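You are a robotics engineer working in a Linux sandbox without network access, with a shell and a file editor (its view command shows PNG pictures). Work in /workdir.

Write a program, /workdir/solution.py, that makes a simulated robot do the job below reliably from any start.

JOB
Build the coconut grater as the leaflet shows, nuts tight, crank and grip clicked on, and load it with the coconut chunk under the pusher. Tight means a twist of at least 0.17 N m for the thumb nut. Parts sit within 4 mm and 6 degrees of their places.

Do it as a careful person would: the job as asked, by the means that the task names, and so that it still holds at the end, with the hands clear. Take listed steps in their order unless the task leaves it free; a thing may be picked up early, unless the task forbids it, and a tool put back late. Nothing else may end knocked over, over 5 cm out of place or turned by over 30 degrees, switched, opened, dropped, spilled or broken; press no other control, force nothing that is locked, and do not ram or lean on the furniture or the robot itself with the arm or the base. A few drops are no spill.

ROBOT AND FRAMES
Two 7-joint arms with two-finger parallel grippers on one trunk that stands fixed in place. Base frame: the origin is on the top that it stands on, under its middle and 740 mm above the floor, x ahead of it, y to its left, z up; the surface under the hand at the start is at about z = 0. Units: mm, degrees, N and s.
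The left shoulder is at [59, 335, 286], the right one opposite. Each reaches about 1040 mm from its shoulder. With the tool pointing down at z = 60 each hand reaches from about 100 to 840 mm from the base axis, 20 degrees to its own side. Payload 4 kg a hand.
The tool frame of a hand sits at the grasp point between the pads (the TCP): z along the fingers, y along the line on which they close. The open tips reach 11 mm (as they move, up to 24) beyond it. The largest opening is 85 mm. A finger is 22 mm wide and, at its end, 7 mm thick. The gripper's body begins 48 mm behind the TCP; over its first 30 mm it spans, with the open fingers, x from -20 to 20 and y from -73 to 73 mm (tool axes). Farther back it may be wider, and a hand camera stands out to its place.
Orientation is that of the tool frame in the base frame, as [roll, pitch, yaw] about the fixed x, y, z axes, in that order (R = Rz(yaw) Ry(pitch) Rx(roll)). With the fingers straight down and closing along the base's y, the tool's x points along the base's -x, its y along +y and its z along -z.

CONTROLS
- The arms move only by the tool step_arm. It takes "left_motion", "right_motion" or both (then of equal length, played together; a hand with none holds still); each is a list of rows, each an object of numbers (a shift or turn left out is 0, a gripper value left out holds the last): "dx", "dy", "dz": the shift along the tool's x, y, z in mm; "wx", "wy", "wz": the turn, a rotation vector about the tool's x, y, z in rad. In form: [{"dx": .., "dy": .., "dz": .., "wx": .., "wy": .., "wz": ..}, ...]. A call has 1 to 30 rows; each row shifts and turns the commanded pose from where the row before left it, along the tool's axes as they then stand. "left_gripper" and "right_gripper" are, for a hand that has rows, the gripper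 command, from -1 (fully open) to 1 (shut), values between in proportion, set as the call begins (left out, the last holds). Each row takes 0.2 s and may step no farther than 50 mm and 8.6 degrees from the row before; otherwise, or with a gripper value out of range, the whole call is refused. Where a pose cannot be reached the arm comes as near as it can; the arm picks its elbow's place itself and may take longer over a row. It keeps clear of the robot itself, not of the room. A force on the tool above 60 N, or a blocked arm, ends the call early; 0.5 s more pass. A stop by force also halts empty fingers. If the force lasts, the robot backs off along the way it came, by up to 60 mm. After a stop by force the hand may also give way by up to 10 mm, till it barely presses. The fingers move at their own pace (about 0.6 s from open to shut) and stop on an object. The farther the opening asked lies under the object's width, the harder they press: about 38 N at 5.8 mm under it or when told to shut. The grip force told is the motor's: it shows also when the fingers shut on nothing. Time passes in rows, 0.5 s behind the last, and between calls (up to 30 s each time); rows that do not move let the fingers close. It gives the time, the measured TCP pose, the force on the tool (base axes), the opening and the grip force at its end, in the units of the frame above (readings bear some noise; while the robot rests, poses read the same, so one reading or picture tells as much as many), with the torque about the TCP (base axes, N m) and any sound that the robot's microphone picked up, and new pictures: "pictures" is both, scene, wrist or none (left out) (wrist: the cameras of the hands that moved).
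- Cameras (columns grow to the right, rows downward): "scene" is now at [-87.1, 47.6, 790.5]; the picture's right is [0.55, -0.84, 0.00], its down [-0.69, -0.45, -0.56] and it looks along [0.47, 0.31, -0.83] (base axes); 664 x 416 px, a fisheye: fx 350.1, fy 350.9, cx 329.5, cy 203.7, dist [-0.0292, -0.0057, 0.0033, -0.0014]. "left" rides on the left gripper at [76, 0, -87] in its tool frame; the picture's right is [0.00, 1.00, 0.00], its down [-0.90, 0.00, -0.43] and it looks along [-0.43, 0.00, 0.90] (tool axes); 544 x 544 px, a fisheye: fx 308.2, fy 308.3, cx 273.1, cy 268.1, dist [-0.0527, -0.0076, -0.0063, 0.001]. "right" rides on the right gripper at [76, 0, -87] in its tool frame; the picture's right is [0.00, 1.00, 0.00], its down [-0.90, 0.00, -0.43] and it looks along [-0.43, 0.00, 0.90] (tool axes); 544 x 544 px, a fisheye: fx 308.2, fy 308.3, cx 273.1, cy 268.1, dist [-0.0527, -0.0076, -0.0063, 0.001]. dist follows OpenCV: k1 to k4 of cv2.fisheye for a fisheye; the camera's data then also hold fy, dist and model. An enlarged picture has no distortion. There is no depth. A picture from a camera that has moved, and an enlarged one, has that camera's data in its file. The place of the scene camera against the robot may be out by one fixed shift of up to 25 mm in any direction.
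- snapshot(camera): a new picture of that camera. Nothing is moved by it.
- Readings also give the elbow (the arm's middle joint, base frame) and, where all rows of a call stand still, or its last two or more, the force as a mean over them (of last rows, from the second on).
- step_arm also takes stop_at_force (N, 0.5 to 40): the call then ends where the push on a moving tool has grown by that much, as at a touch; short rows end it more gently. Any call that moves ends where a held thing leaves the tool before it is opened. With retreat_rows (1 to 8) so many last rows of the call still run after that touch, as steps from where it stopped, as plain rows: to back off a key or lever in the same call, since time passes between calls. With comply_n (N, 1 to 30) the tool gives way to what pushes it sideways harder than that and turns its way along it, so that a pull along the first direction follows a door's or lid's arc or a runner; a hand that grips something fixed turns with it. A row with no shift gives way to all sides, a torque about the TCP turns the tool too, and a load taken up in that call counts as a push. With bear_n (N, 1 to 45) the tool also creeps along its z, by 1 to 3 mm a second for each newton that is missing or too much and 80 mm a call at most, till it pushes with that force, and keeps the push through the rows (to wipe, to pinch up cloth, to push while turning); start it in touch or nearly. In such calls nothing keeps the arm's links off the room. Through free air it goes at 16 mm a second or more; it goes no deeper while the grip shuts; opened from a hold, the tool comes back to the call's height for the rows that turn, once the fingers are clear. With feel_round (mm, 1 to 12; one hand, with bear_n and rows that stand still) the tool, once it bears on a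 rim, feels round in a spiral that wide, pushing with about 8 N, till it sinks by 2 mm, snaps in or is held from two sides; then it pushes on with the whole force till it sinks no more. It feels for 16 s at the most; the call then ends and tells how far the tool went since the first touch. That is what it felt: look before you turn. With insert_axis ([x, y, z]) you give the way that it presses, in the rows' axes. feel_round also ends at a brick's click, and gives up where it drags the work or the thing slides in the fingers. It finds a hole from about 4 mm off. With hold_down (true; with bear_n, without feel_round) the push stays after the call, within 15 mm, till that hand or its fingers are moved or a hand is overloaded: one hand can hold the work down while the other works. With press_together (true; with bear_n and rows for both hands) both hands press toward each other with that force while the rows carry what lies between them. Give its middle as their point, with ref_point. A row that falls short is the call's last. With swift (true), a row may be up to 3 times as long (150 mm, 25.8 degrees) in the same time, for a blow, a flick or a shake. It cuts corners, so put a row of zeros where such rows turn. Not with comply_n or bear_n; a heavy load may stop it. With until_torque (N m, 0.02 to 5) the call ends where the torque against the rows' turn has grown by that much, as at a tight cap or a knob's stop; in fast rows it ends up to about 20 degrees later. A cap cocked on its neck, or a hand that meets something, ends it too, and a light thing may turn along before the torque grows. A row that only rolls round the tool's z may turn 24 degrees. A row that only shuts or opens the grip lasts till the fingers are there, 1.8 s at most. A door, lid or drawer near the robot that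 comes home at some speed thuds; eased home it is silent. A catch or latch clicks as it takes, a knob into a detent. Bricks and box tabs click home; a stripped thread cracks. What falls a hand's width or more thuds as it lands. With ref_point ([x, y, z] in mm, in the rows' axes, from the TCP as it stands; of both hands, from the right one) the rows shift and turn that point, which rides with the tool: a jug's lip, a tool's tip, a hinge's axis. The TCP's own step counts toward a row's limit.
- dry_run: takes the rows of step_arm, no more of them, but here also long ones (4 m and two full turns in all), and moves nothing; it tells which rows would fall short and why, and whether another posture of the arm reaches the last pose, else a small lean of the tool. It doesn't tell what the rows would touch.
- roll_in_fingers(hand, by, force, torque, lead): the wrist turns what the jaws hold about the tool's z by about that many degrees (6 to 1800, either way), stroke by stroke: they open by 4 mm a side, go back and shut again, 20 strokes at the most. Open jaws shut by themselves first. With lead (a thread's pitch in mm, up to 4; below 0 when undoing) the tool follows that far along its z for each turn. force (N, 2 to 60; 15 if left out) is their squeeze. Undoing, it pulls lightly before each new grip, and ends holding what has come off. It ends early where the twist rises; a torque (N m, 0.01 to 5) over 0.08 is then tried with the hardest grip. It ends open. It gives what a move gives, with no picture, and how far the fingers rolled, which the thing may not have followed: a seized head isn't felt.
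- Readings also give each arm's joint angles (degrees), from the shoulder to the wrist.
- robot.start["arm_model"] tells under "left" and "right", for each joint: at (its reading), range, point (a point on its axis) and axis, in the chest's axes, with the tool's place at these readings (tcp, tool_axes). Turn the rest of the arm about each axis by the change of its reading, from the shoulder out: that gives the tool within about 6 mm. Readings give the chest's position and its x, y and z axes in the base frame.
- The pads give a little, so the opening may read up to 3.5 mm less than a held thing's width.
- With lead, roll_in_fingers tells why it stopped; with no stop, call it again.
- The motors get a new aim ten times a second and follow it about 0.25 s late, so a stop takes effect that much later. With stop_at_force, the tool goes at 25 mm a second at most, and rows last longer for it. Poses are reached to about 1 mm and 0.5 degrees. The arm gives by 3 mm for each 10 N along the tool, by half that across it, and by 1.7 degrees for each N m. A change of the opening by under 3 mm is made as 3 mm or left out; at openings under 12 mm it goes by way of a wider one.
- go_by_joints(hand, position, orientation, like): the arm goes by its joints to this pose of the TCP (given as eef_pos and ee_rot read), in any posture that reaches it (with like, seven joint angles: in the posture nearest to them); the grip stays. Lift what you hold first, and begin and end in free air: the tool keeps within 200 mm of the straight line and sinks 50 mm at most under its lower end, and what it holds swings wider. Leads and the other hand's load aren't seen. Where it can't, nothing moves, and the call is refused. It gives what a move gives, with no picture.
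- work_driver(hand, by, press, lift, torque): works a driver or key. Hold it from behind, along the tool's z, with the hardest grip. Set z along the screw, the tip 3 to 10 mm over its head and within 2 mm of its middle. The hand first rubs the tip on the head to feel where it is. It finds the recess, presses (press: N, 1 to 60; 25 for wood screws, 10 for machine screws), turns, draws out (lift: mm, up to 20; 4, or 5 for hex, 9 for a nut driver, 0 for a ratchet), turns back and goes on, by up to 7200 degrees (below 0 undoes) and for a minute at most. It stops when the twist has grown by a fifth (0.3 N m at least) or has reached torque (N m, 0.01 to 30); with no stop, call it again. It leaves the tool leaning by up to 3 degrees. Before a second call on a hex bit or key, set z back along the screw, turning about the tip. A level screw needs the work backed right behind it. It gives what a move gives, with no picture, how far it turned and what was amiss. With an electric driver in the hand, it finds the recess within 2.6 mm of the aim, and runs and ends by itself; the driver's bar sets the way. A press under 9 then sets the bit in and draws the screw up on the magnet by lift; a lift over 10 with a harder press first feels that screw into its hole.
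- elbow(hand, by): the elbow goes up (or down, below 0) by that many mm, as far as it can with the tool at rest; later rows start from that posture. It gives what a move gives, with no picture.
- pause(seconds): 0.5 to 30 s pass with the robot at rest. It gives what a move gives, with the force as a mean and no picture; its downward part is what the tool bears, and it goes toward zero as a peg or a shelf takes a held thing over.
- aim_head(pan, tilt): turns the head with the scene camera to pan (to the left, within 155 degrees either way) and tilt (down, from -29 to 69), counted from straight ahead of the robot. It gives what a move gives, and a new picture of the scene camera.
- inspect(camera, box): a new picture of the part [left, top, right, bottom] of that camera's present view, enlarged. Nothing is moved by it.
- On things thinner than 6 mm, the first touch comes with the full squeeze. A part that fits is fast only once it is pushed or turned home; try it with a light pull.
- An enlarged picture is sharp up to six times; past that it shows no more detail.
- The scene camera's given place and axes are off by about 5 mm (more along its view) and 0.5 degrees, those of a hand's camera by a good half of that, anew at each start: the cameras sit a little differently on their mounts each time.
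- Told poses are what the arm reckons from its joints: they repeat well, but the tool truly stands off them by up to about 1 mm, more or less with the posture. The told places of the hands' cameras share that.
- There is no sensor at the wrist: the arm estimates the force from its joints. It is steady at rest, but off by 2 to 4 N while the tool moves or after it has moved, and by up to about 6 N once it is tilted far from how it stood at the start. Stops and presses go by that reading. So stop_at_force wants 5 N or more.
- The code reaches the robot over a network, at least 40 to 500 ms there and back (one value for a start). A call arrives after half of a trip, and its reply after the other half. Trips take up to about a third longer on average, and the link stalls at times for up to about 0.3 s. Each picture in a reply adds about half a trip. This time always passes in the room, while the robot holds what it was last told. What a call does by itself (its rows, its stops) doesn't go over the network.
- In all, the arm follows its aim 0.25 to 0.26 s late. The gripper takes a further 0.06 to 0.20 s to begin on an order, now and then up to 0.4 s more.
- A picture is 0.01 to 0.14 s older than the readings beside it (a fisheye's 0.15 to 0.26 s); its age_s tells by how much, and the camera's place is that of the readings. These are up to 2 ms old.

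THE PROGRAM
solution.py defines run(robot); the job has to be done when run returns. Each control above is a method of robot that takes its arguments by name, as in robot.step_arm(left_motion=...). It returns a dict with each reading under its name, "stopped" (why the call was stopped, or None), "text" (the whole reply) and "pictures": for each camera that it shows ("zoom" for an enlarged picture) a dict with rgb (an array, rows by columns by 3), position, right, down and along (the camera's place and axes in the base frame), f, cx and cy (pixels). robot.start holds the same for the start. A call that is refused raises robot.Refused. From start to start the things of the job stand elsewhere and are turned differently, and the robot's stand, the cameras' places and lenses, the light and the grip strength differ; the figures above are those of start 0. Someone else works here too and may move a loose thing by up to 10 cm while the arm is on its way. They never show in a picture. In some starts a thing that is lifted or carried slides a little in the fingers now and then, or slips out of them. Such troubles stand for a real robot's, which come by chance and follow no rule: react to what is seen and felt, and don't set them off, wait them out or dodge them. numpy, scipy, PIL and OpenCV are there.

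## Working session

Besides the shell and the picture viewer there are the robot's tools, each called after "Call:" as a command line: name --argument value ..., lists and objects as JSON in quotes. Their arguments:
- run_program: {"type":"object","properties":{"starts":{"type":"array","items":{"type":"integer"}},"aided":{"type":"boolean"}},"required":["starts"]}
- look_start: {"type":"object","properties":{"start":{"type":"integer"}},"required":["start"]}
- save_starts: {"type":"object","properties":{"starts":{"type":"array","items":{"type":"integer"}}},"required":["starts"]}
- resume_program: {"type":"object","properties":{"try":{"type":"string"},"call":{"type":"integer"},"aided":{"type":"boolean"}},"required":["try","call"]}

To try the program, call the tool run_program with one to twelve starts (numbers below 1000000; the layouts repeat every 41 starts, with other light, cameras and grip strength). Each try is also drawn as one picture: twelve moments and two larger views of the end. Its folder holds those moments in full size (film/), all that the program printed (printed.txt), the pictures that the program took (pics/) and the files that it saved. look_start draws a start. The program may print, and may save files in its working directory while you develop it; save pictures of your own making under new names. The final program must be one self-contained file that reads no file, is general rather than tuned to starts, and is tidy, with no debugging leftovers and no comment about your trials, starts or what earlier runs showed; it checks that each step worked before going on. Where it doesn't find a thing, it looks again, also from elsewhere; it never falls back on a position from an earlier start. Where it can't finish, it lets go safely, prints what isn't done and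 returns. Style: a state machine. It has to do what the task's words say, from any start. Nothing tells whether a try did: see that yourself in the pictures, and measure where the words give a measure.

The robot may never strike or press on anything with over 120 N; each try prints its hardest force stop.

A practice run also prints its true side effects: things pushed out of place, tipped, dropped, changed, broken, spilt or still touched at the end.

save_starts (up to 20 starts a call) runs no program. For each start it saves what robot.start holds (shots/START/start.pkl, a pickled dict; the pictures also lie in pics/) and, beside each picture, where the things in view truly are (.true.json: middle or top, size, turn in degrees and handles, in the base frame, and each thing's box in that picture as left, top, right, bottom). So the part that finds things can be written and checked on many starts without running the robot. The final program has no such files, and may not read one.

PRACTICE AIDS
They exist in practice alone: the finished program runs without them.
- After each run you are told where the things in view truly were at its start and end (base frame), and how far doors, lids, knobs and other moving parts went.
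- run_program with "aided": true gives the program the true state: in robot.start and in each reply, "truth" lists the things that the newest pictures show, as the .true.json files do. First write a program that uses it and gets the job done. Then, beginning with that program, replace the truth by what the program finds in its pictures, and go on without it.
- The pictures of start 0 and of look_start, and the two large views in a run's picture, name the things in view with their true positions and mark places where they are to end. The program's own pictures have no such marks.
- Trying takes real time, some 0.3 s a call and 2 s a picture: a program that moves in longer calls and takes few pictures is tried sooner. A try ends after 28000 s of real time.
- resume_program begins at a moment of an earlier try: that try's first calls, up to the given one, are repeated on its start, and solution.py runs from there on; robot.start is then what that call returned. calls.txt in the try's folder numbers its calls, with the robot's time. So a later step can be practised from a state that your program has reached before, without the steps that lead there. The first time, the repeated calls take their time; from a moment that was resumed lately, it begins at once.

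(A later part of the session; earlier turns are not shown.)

View /workdir/pics/a.jpg

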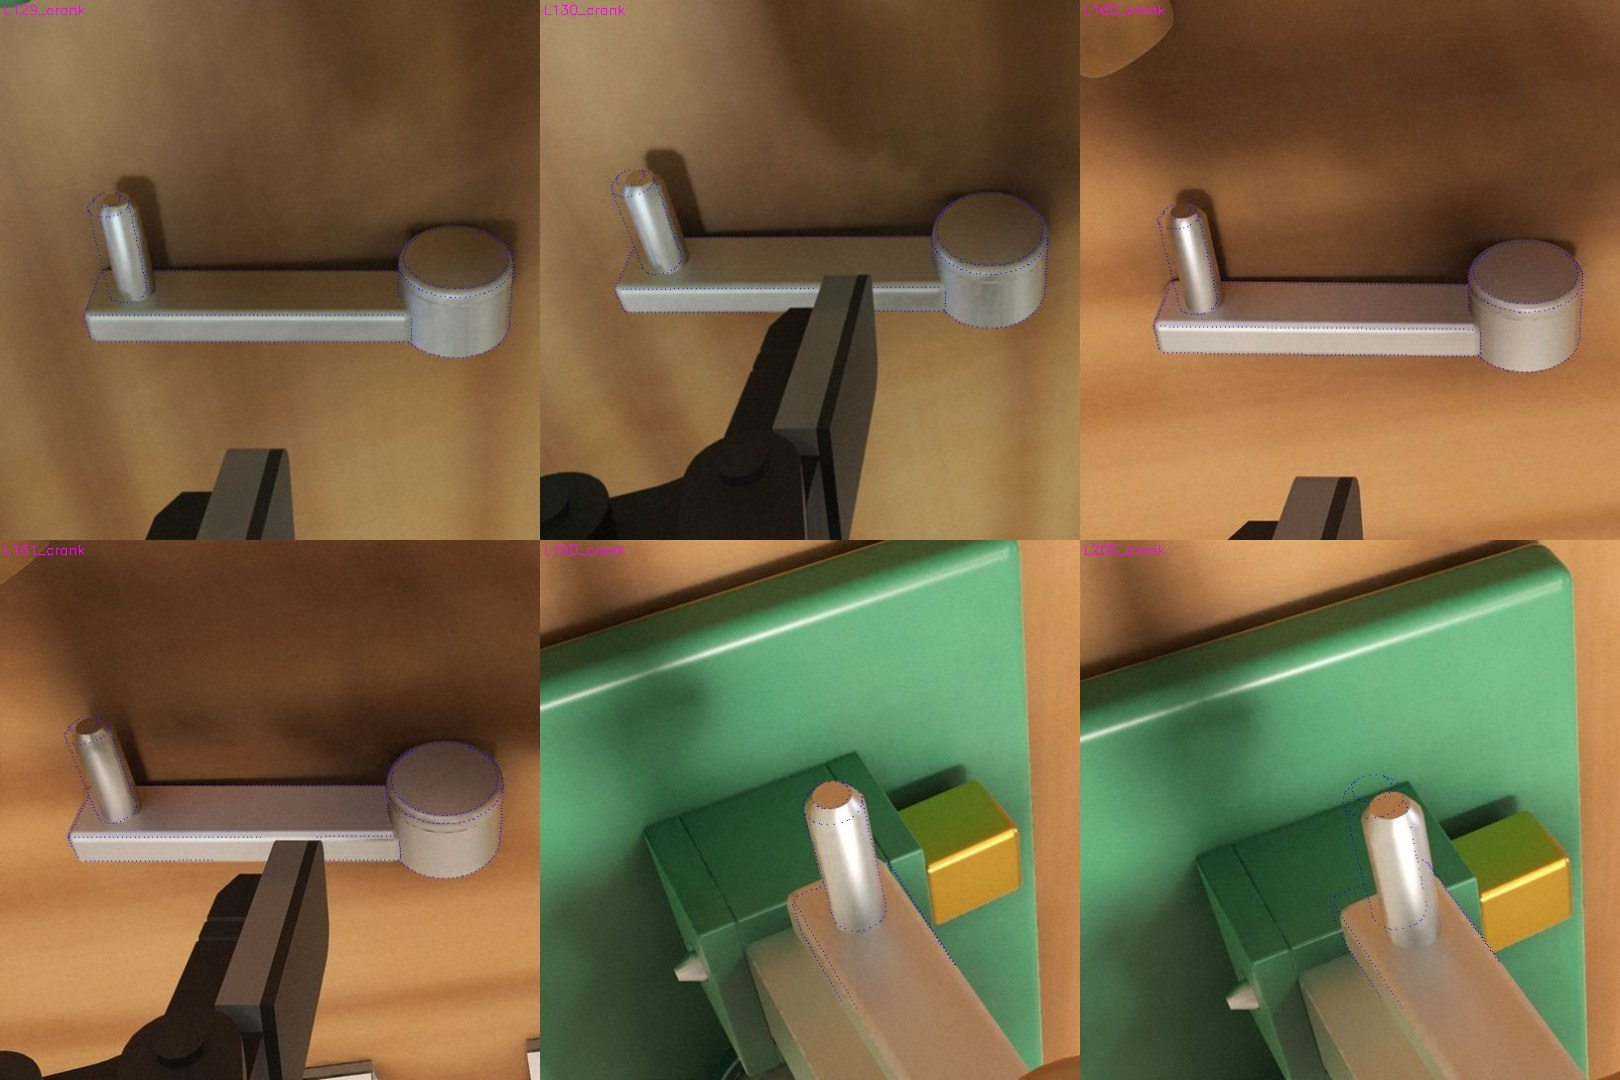

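```bash
cd /workdir && wc -l src/*.py
```

```text
    95 src/a_geom.py
   160 src/b_shapes.py
   262 src/c_parts.py
   212 src/d_view.py
   152 src/e_room.py
   178 src/f_arm.py
   168 src/g_plan.py
   225 src/h2_survey.py
   211 src/h_scene.py
   341 src/i_choice.py
   168 src/j_body.py
   540 src/k_job.py
  2712 total
```

```bash
cd /workdir && cat src/a_geom.py src/b_shapes.py src/c_parts.py
```

```text
import copy
import math
from dataclasses import dataclass, field, replace
from enum import Enum, auto
from functools import partial

import cv2
import numpy as np
from scipy.ndimage import binary_fill_holes, binary_opening, median_filter
from scipy.sparse.csgraph import dijkstra
from scipy.spatial import ConvexHull
from scipy.spatial.transform import Rotation

# ----------------------------------------------------------------------------
# Poses are 4 x 4 matrices; lengths are in mm, angles in degrees.
# ----------------------------------------------------------------------------

X, Y, Z = np.eye(3)


def unit(v):
    v = np.asarray(v, float)
    return v / np.maximum(np.linalg.norm(v, axis=-1, keepdims=True), 1e-12)


def pose(position=(0, 0, 0), rotation=None):
    T = np.eye(4)
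    T[:3, 3] = position
    if rotation is not None:
        T[:3, :3] = rotation
    return T


def shift(x=0.0, y=0.0, z=0.0):
    return pose((x, y, z))


def turn(axis, degrees):
    return pose(rotation=Rotation.from_rotvec(unit(axis) * math.radians(degrees)).as_matrix())


def inverse(T):
    return pose(-T[:3, :3].T @ T[:3, 3], T[:3, :3].T)


def apply(T, points):
    return np.asarray(points, float) @ T[:3, :3].T + T[:3, 3]


def moved(T, offset):
    return pose(T[:3, 3] + offset, T[:3, :3])


def from_twist(twist):
    return pose(twist[:3], Rotation.from_rotvec(twist[3:]).as_matrix())


def to_twist(T):
    return np.concatenate([T[:3, 3], Rotation.from_matrix(T[:3, :3]).as_rotvec()])


def gap(A, B):
    """Distance and angle between two poses."""
    twist = to_twist(inverse(A) @ B)
    return np.linalg.norm(twist[:3]), math.degrees(np.linalg.norm(twist[3:]))


def angle_between(a, b):
    return math.degrees(math.acos(np.clip(unit(a) @ unit(b), -1, 1)))


def heading(v):
    return math.degrees(math.atan2(v[1], v[0]))


def wrap(degrees):
    return (degrees + 180) % 360 - 180


def swing(a, b):
    """The least turn that takes direction a to direction b."""
    return turn(np.cross(a, b) + 1e-9 * X, angle_between(a, b))


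def tool_pose(position, fingers, camera_side):
    """A tool pose from the way its fingers point and the side that its camera is on."""
    z = unit(fingers)
    x = unit(np.asarray(camera_side, float) - z * (z @ camera_side))
    return pose(position, np.column_stack([x, np.cross(z, x), z]))


def level(degrees):
    return np.array([math.cos(math.radians(degrees)), math.sin(math.radians(degrees)), 0.0])


# ----------------------------------------------------------------------------
# Shapes: triangle meshes with the edges that a camera can see.
# ----------------------------------------------------------------------------

@dataclass
class Piece:
    vertices: np.ndarray
    faces: np.ndarray
    lines: list = field(default_factory=list)

    def placed(self, T):
        lines = [(apply(T, a), apply(T, b), T[:3, :3] @ n) for a, b, n in self.lines]
        return Piece(apply(T, self.vertices), self.faces, lines)


def loft(rings):
    """A closed skin over rings of equally many points."""
    rings = np.array(rings, float)
    count, size = rings.shape[:2]
    i, j = np.mgrid[:count - 1, :size].reshape(2, -1)
    a, b = i * size + j, i * size + (j + 1) % size
    faces = np.concatenate([np.stack([a, b, b + size], 1), np.stack([a, b + size, a + size], 1)])
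    vertices = rings.reshape(-1, 3)
    same = (np.linalg.norm(vertices[:, None] - vertices, axis=2) < 1e-6).argmax(1)
    faces = same[faces]
    faces = faces[(faces != np.roll(faces, 1, 1)).all(1)]
    return Piece(vertices, faces if np.linalg.det(vertices[faces]).sum() > 0 else faces[:, ::-1])


def lathe(profile, sides=32):
    """Turns (radius, z) points about z; with four sides the radius is half the square's width."""
    t = (np.arange(sides) + 0.5) * 2 * np.pi / sides
    scale = math.sqrt(2) if sides == 4 else 1.0
    return loft([np.stack([r * scale * np.cos(t), r * scale * np.sin(t), np.full(sides, z)], 1)
                 for r, z in profile])


def block(low, high, rounding=0.0):
    middle, half = np.add(high, low) / 2, np.subtract(high, low) / 2
    if not rounding:
        cube = lathe([(0, -1), (1, -1), (1, 1), (0, 1)], 4)
        return Piece(middle + cube.vertices * half, cube.faces)
    ball = unit([(i, j, k) for i in range(5) for j in range(5) for k in range(5) if i + j + k == 4])
    signs = np.array([(i, j, k) for i in (-1, 1) for j in (-1, 1) for k in (-1, 1)])
    pattern = (signs[:, None] * (3 + ball)).reshape(-1, 3)
    hull = ConvexHull(pattern)
    faces = hull.simplices.copy()
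    inward = np.linalg.det(pattern[faces]) < 0
    faces[inward] = faces[inward, ::-1]
    core = half - rounding
    lines = []
    for corner in signs:
        for axis in np.eye(3)[corner > 0]:
            normal = unit(corner * (1 - axis))
            lines.append((middle + corner * core + rounding * normal,
                          middle + (corner - 2 * axis) * core + rounding * normal, normal))
    return Piece(middle + (signs[:, None] * (core + rounding * ball)).reshape(-1, 3), faces, lines)


def arch(inner, outer, x0, x1):
    """A wall between two (y, z) outlines, from x0 to x1."""
    rings = [np.array([(x0, *a), (x1, *a), (x1, *b), (x0, *b)]) for a, b in zip(inner, outer)]
    return loft([np.tile(rings[0].mean(0), (4, 1)), *rings, np.tile(rings[-1].mean(0), (4, 1))])


def mark(centre, normal, radius):
    """A circle drawn on a surface: the rim of a hole."""
    T = pose(centre) @ swing(Z, normal)
    points = apply(T, [radius * level(a) for a in range(0, 361, 20)])
    lines = [(a, b, unit(normal)) for a, b in zip(points, points[1:])]
    return Piece(np.zeros((0, 3)), np.zeros((0, 3), int), lines)


def seam(radius, z):
    """A line drawn round a turned surface."""
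    lines = [(radius * level(a) + z * Z, radius * level(a + 15) + z * Z, level(a + 7.5)) for a in range(0, 360, 15)]
    return Piece(np.zeros((0, 3)), np.zeros((0, 3), int), lines)


def unhidden(points, eye, triangles):
    """Tells which points no triangle hides from the eye."""
    seen = np.ones(len(points), bool)
    if not len(points) or not len(triangles):
        return seen
    a, b, c = (triangles - eye).transpose(1, 0, 2)
    volume = np.einsum('ij,ij->i', a, np.cross(b, c))
    a, b, c, volume = (v[volume < 0] for v in (a, b, c, volume))
    rays = points - eye
    rays = (rays * (1 - 0.6 / np.linalg.norm(rays, axis=1, keepdims=True))).astype(np.float32)
    sides = [rays @ (np.cross(p, q) / volume[:, None]).T.astype(np.float32) for p, q in ((a, b), (b, c), (c, a))]
    inside = (sides[0] >= 0) & (sides[1] >= 0) & (sides[2] >= 0) & (sides[0] + sides[1] + sides[2] > 1)
    return ~inside.any(1)


class Shape:
    CREASE = math.cos(math.radians(32))

    def __init__(self, pieces):
        self.pieces = pieces
        ends, normals, marked = [], [], []
        for piece in pieces:
            v, f = piece.vertices, piece.faces
            face_normals = unit(np.cross(v[f[:, 1]] - v[f[:, 0]], v[f[:, 2]] - v[f[:, 0]]))
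            sides = {}
            for face, n in zip(f.tolist(), face_normals):
                for k in range(3):
                    sides.setdefault(tuple(sorted((face[k], face[k - 1]))), []).append(n)
            for (i, j), n in sides.items():
                ends.append((v[i], v[j]))
                normals.append((n[0], n[-1]))
                marked.append(False)
            for a, b, n in piece.lines:
                ends.append((a, b))
                normals.append((n, n))
                marked.append(True)
        self.ends, self.normals, self.marked = np.array(ends), np.array(normals), np.array(marked)
        self.bend = np.einsum('ij,ij->i', self.normals[:, 0], self.normals[:, 1])
        self.lengths = np.linalg.norm(self.ends[:, 1] - self.ends[:, 0], axis=1)
        self.triangles = np.concatenate([p.vertices[p.faces] for p in pieces])
        self.corners = np.unique(self.triangles.reshape(-1, 3).round(2), axis=0)
        self.low, self.high = self.corners.min(0), self.corners.max(0)
        self.middle = (self.low + self.high) / 2
        self.radius = np.linalg.norm(self.corners - self.middle, axis=1).max()
        self.focus = None

    def about(self, centre, radius):
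        """The same shape, of which only the edges near a point are looked for."""
        twin = copy.copy(self)
        twin.middle, twin.focus = np.array(centre, float), radius
        return twin

    def skin(self, eye, count=400):
        """Points spread evenly over the surface that the eye sees."""
        a, b, c = self.triangles.transpose(1, 0, 2)
        run = np.cumsum(np.maximum((np.cross(b - a, c - a) * unit(eye - a)).sum(1), 0))
        faces = np.searchsorted(run, (np.arange(count) + 0.5) * run[-1] / count)
        shares = np.random.default_rng(0).dirichlet((1, 1, 1), count)
        points = np.einsum('ij,ijk->ik', shares, self.triangles[faces])
        return points[unhidden(points, eye, self.triangles)]

    def outline(self, eye, count):
        """About count points on the edges seen from the eye: points, directions, on the silhouette."""
        facing = np.einsum('ikj,ij->ik', self.normals, unit(eye - self.ends.mean(1)))
        front = facing > 0
        silhouette = (front[:, 0] != front[:, 1]) & (self.bend < 0.9999)
        inner = front.all(1) & ((self.bend < self.CREASE) | (self.marked & (facing[:, 0] > 0.3)))
        edges = np.flatnonzero(silhouette | inner)
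        run = np.cumsum(self.lengths[edges])
        count = count if self.focus is None else math.ceil(run[-1] * 30 / self.focus)
        along = (np.arange(count) + 0.5) * run[-1] / count
        k = np.searchsorted(run, along)
        edges = edges[k]
        t = (run[k] - along) / self.lengths[edges]
        a, b = self.ends[edges, 0], self.ends[edges, 1]
        points = a + t[:, None] * (b - a)
        seen = np.linalg.norm(points - self.middle, axis=1) < (self.focus or np.inf)
        seen[seen] = unhidden(points[seen], eye, self.triangles)
        return points[seen], unit(b - a)[seen], silhouette[edges][seen]


# ----------------------------------------------------------------------------
# The gripper and the parts of the kit, each in a frame of its own.
# ----------------------------------------------------------------------------

OPEN = 85.0


def tip_reach(width):
    """How far beyond the TCP the finger tips are at this opening."""
    return 24.2 - 57.15 * (1 - math.sqrt(1 - ((width / 2 - 5.6) / 57.15) ** 2))


def pads(width):
    tip = tip_reach(width)
    side = [(11, tip - 37.5)] + [(6 + 5 * math.cos(a), tip - 5 + 5 * math.sin(a)) for a in np.linspace(0, np.pi / 2, 5)]
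    side += [(-x, z) for x, z in side[::-1]]
    pieces = []
    for sign in (1, -1):
        inner, outer = sign * (width / 2 + 0.2), sign * (width / 2 + 6.85)
        pieces.append(loft([[(0, inner, tip - 15)] * len(side), [(x, inner, z) for x, z in side],
                            [(x, outer, z) for x, z in side], [(0, outer, tip - 15)] * len(side)]))
    return pieces


def linkage(width):
    """Triangles round all of the gripper but its pads: what it hides from its own camera."""
    tip, face = tip_reach(width), width / 2
    pieces = [block((-20, -42, -100), (20, 42, -48))]
    for sign in (1, -1):
        sections = [(8, face + 7, face + 14, tip - 6), (9, face + 7, face + 14, tip - 37),
                    (15, face - 1, face + 31, tip - 39), (20, 5, 72, -78)]
        rings = [[(x, sign * a, z), (-x, sign * a, z), (-x, sign * b, z), (x, sign * b, z)] for x, a, b, z in sections]
        pieces.append(loft([[np.mean(rings[0], 0)] * 4, *rings, [np.mean(rings[-1], 0)] * 4]))
    return np.concatenate([p.vertices[p.faces] for p in pieces])


def hand_spheres(width):
    """Spheres (x, y, z, radius) in the tool frame that cover the hand, with a little room to spare."""
    tip, face = tip_reach(width), width / 2
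    balls = []
    for s in (1, -1):
        balls += [(x, s * (face + 3.5), tip - back, 3.6) for x in (-7.2, 0, 7.2) for back in (3.8, 12, 22, 33)]
        balls += [(0, s * (face + 7), tip - back, 7.5) for back in (13, 22, 32)]
        knuckle, elbow = np.array([face + 21, tip - 46]), np.array([58 + face * 0.1, -72 - face * 0.35])
        for x in (-6, 6):
            balls.append((x, s * (face + 7), tip - 44, 9))
            balls += [(x, s * y, z, 10.5) for y, z in np.linspace(knuckle, elbow, 4)]
        balls += [(0, s * 22, -68, 22), (0, s * 24, -90, 25), (64, s * 24, -158, 28)]
    balls += [(0, 0, -68, 22), (0, 0, -120, 42), (0, 0, -155, 46), (-38, 0, -105, 26),
              (88, 0, -104, 25), (55, 0, -116, 16), (64, 0, -158, 28)]
    return np.array(balls)


@dataclass
class Grasp:
    """The tool's pose in a part's frame. A grasp that is not for fitting only serves to set the part down."""
    tool: np.ndarray
    width: float
    opening: float
    cost: float
    fitting: bool = True


def grasps(point, fingers, closing, width, depth, tilts=(0,), spare=14.0, cost=0.0, best_tilt=0.0, side_cost=0.0):
    """Grasps that put a point of the part between the pads, depth mm from their tips.

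    The tool is tilted about the closing line, and its camera is on either side, on one of them at an extra cost.
    """
    found = []
    for tilt in tilts:
        z = turn(closing, tilt)[:3, :3] @ fingers
        tip = np.add(point, z * (depth - 6 * abs(math.sin(math.radians(tilt)))))
        for side in (1, -1):
            tool = tool_pose(tip - z * tip_reach(width), z, side * np.cross(closing, z))
            price = cost + (abs(tilt - best_tilt) / 25) ** 1.5 + (side_cost if side > 0 else 0)
            found.append(Grasp(tool, width, min(width + spare, OPEN), price))
    return found


def all_round(point, closing, width, depth=7.0, step=22.5, cost=0.0):
    """Grasps for setting a part down, from every side round a closing line."""
    first = unit(np.cross(closing, X if abs(closing[0]) < 0.5 else Y))
    return [replace(grasp, fitting=False) for angle in np.arange(0, 360, step)
            for grasp in grasps(point, turn(closing, angle)[:3, :3] @ first, closing, width, depth, cost=cost + 1)]


def shaft_grasps():
    """The drum's shaft, held aslant with a corner of the pads next to the collar."""
    found = []
    for tilt, cost in ((45, 0), (35, 0.6), (55, 0.3), (65, 1.0), (25, 2.0), (75, 2.5), (90, 3.0)):
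        z = turn(Y, tilt)[:3, :3] @ -Z
        x = np.cross(Y, z)
        corner = np.array([0, 0, 75.3]) - 6 * x * np.sign(-x[2])
        for side in (1, -1):
            found.append(Grasp(tool_pose(corner + z * (5 - tip_reach(12)), z, side * x), 12, 32, cost))
    return found


def about_z(count):
    return [turn(Z, 360 * k / count) for k in range(count)]


def half_circle(radius, z, side):
    t = np.linspace(0, np.pi, 17)
    return np.stack([radius * np.cos(t), z + side * radius * np.sin(t)], 1)


def housing(z, side):
    """The half pipe of the cradle or the hood, with its notched end wall."""
    notch = ([(7, z + side * 6.5 * k / 4) for k in range(4)] + [(7 - 14 * k / 8, z + side * 6.5) for k in range(9)]
             + [(-7, z + side * 6.5 * k / 4) for k in (3, 2, 1, 0)])
    outer = half_circle(32, z, side)
    return [arch(half_circle(25.7, z, side), outer, -28, 22), arch(notch, outer, 22, 28)]


def tube(inner, outer, bottom, top, sides):
    return lathe([(inner, bottom), (outer, bottom), (outer, top), (inner, top), (inner, bottom)], sides)


def box(low, high):
    return np.add(high, low) / 2, np.subtract(high, low) / 2, 0.0


def rod(radius, bottom, top, x=0.0, y=0.0):
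    return np.array([x, y, (bottom + top) / 2]), np.array([radius, radius, (top - bottom) / 2]), radius


def resting(shape, down):
    """The pose, centred on the origin, in which a shape lies on the table with about that side down."""
    planes = ConvexHull(shape.corners).equations
    plane = planes[(planes[:, :3] @ unit(down)).argmax()]
    T = shift(0, 0, -plane[3]) @ swing(plane[:3], -Z)
    return moved(T, -apply(T, shape.middle) * (1, 1, 0))


@dataclass(eq=False)
class Kind:
    """A kind of part: its looks, its solids, how it may be held and how it lies on the table.

    paints: (colour, from which z on). downs: the sides that it can lie on, the usual ones first.
    par: the share of its edges that a good picture shows. twin: a turn that looks the same
    from above, and the directions from which it does not.
    """
    label: str
    paints: list
    par: float
    shape: Shape
    solids: list
    symmetries: list
    grasps: list
    downs: list
    usual: int = 1
    turned: bool = False
    twin: tuple = None
    delicate: bool = False

    def __post_init__(self):
        self.rests = [resting(self.shape, down) for down in self.downs]


def make_kinds():
    both = (1, -1)
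    leans = (0, 15, -15, 30, -30, 45, -45)
    ends = [(s, 0, 0.9) for s in both]
    return {
        'base': Kind(
            'base', [('green', 0)], 0.7,
            Shape([block((-95, -60, 1.8), (95, 60, 15.8), 3), tube(14.5, 21.5, 15.8, 46, 4).placed(shift(40)),
                   tube(29, 31.8, 15.8, 20.1, 32).placed(shift(-33)),
                   *(mark((40, s * 21.5, 31.7), s * Y, 3.5) for s in both)]),
            [box((-95, -60, 0), (95, 60, 16)), box((18.5, -21.5, 16), (61.5, 21.5, 46)), rod(32, 16, 20, -33)],
            about_z(1), grasps((40, 0, 46), -Z, X, 43, 26, (0, 15, -15)), [-Z]),
        'bowl': Kind(
            'catch bowl', [('white', 0)], 0.6,
            Shape([lathe([(0, 0), (26.4, 0), (26.4, 5), (37.3, 15.5), (40.8, 28), (43.2, 42.5), (40.1, 42.5),
                          (37.8, 28), (34.3, 16.5), (22.6, 3.1), (0, 3.1)], 40)]),
            [rod(27, 0, 8), rod(39, 8, 22), rod(43.3, 22, 42.5)], about_z(12),
            grasps((39.6, 0, 34.5), turn(Y, 10)[:3, :3] @ -Z, turn(Y, 10)[:3, :3] @ X, 4, 8, leans[:5], spare=18),
            [-Z, Z], turned=True),
        'post': Kind(
            'post', [('steel', 0)], 0.85,
            Shape([lathe([(0, 0), (12.5, 0), (13.95, 2), (13.95, 85), (9, 85), (9, 99), (7, 101), (0, 101)], 4),
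                   *(mark((0, s * 13.95, 16), s * Y, 4) for s in both)]),
            [box((-14, -14, 0), (14, 14, 85)), box((-9, -9, 85), (9, 9, 101))], about_z(2),
            [g for closing in (X, Y) for g in grasps((0, 0, 74), -Z, closing, 28, 10, leans + (60, -60))
             + all_round((0, 0, 50), closing, 28, step=45)],
            [-Z, X, Y], twin=(turn(Z, 90), [(a, b, 1.3) for a in both for b in both])),
        'pin': Kind(
            'lock pin', [('steel', -51), ('brass', 0)], 0.75,
            Shape([block((-9, -9, 0), (9, 9, 20), 1.5), lathe([(0, 0), (3, 0), (3, -46), (1.2, -51), (0, -51)], 20)]),
            [box((-9, -9, 0), (9, 9, 20)), rod(3, -51, 0)], about_z(4),
            grasps((0, 0, 13.5), -Y, X, 18, 7, (0, 15, 30, 45), best_tilt=20, side_cost=8)
            + all_round((0, 0, 10), X, 18, 5.5),
            [-Y, Z]),
        'cradle': Kind(
            'drum cradle', [('green', 0)], 0.75,
            Shape([*housing(49.5, -1), block((-16.6, -16.6, 0), (16.6, 16.6, 21)),
                   *(block((-12.1, min(29 * s, 66.1 * s), 42.3), (12.1, max(29 * s, 66.1 * s), 49.3), 0.8) for s in both),
                   *(lathe([(0, 49.3), (3, 49.3), (3, 68.8), (2, 69.8), (0, 69.8)], 16).placed(shift(0, s * 56)) for s in both)]),
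            [box((-28, -32, 18), (28, 32, 49.5)), box((-17, -17, 0), (17, 17, 18)), box((-12, -66, 42), (12, 66, 49.5)),
             *(rod(3, 49, 70, 0, s * 56) for s in both)], about_z(1),
            grasps((0, 0, 49.5), -Z, X, 56, 34.5, spare=16) + grasps((0, 0, 49.5), -Z, X, 56, 36, (15, -15, 28, -28), spare=16)
            + all_round((0, 0, 26), X, 56, 9, 45) + all_round((0, 0, 9), Y, 33, 6, 45)
            + [g for s in both for g in all_round((0, 42 * s, 46), X, 24, 5, 45, 1)]
            + [replace(g, fitting=False) for s in both for angle in (45, 90, 135)
               for g in grasps((0, 56 * s, 60), -Z, level(angle), 6, 7, (0, 30, -30, 45, -45), cost=4)],
            [-Z, X, -X, (0, 0.65, -0.76), (0, -0.65, -0.76), (0.6, 0, 0.8), (-0.6, 0, 0.8)],
            twin=(turn(Z, 180), [(s, 0, 1.5) for s in both])),
        'drum': Kind(
            'grater drum', [('steel', 0)], 0.85,
            Shape([lathe([(0, 0), (25.1, 0), (25.1, 53.1), (6, 53.1), (6, 65.3), (10.6, 65.3), (10.6, 68.8), (6, 68.8),
                          (6, 90.2), (4.3, 92.5), (0, 92.5)])]),
            [rod(25, 0, 53), rod(10.6, 65, 69), rod(6, 53, 92.5)], about_z(24),
            shaft_grasps() + all_round((0, 0, 36), X, 50, step=45), [-Z, X], turned=True),
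        'hood': Kind(
            'feed hood', [('green', 0)], 0.72,
            Shape([*housing(0, 1), tube(17.2, 20.7, 24, 77.8, 4),
                   *(block((-12.1, min(29 * s, 66.1 * s), 0.2), (12.1, max(29 * s, 66.1 * s), 7.8), 0.8) for s in both),
                   *(mark((0, s * 56, 7.8), Z, 3.7) for s in both)]),
            [box((-28, -32, 0), (28, 32, 18)), box((-28, -26, 18), (28, 26, 32)), box((-21, -21, 32), (21, 21, 78)),
             box((-12, -66, 0), (12, 66, 8))], about_z(1),
            [g for closing in (X, Y) for g in grasps((0, 0, 62), -Z, closing, 41.5, 12, leans)
             + all_round((0, 0, 52), closing, 41.5, step=45)] + all_round((0, 0, 22), X, 56, 9, 45),
            [-Z, X, -X, Z, (0, 0.84, 0.54), (0, -0.84, 0.54)], twin=(turn(Z, 180), ends)),
        'nut': Kind(
            'thumb nut', [('brass', 0)], 0.88,
            Shape([lathe([(3.3, 0), (8, 0), (8, 12.6), (12.2, 12.6), (12.2, 23.8), (4.3, 23.8), (3.3, 22.7), (3.3, 0)])]),
            [rod(8, 0, 12.6), rod(12.4, 12.6, 24)], about_z(12),
            grasps((0, 0, 18), -Z, X, 24, 8)[:1] + all_round((0, 0, 18), X, 24, 5)[::2],
            [-Z, Z, X, (0.95, 0, -0.32)], turned=True),
        'crank': Kind(
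            'crank', [('steel', 0)], 0.68,
            Shape([lathe([(0, 12), (6.2, 12), (6.2, 1.3), (7.8, 0), (12.1, 0), (12.1, 16.2), (10.9, 17.4), (0, 17.4)]),
                   block((9, -8, 0.2), (78, 8, 8.2), 1.2),
                   lathe([(0, 8.2), (4, 8.2), (4, 29.8), (2.6, 31.4), (0, 31.4)], 20).placed(shift(70))]),
            [rod(12, 0, 17.5), box((9, -8, 0), (78, 8, 8.3)), rod(4, 8, 31.5, 70)], about_z(1),
            [g for up in both for g in grasps((0, 0, 21), -up * Y, up * X, 24, 10, (0, 15, 30), best_tilt=15, side_cost=1.5)]
            + all_round((30, 0, 4), Z, 8, 5) + all_round((30, 0, 4), Y, 16, 2.5, 45),
            [(0.06, -1, 0), (0.06, 1, 0), -Z, (-0.2, 0, 1)], usual=2),
        'grip': Kind(
            'crank grip', [('wood', 0)], 0.8,
            Shape([lathe([(0, 20), (4.3, 20), (4.3, 1.5), (5.9, 0), (10.1, 0), (10.6, 0.5), (10.6, 26), (12.1, 36.4),
                          (9.2, 44.4), (8, 45.2), (0, 45.2)]), seam(10.65, 26)]),
            [rod(11, 0, 28), rod(12, 28, 45)], about_z(24),
            grasps((0, 0, 14.5), -Y, X, 21, 8.5, (15, 30, 45), best_tilt=30, side_cost=1.5) + all_round((0, 0, 16), X, 21, 6),
            [(0, -1, -0.04), -Z, Z], turned=True),
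        'chunk': Kind(
            'coconut chunk', [('white', 0), ('brown', 20.7)], 0.88,
            Shape([block((-11.9, -11.9, 0), (11.9, 11.9, 20.8), 2), block((-11.9, -11.9, 20.8), (11.9, 11.9, 23.6), 1.2)]),
            [box((-12, -12, 0), (12, 12, 24))], about_z(4),
            grasps((0, 0, 23.6), -Z, X, 24, 6.5, leans)[::2] + all_round((0, 0, 12), X, 24, 5)[::2],
            [-Z, X, Z], delicate=True),
        'pusher': Kind(
            'pusher', [('wood', 0)], 0.82,
            Shape([block((-16, -16, 0), (16, 16, 39.8)),
                   lathe([(0, 39.8), (8, 39.8), (8, 51), (14, 54), (14, 64), (8, 69), (0, 69)])]),
            [box((-16, -16, 0), (16, 16, 40)), rod(14, 40, 69)], about_z(4),
            grasps((0, 0, 40), -Z, X, 32, 7.5, leans)[::2] + all_round((0, 0, 24), X, 32)[::2],
            [-Z, X, Z]),
    }
```

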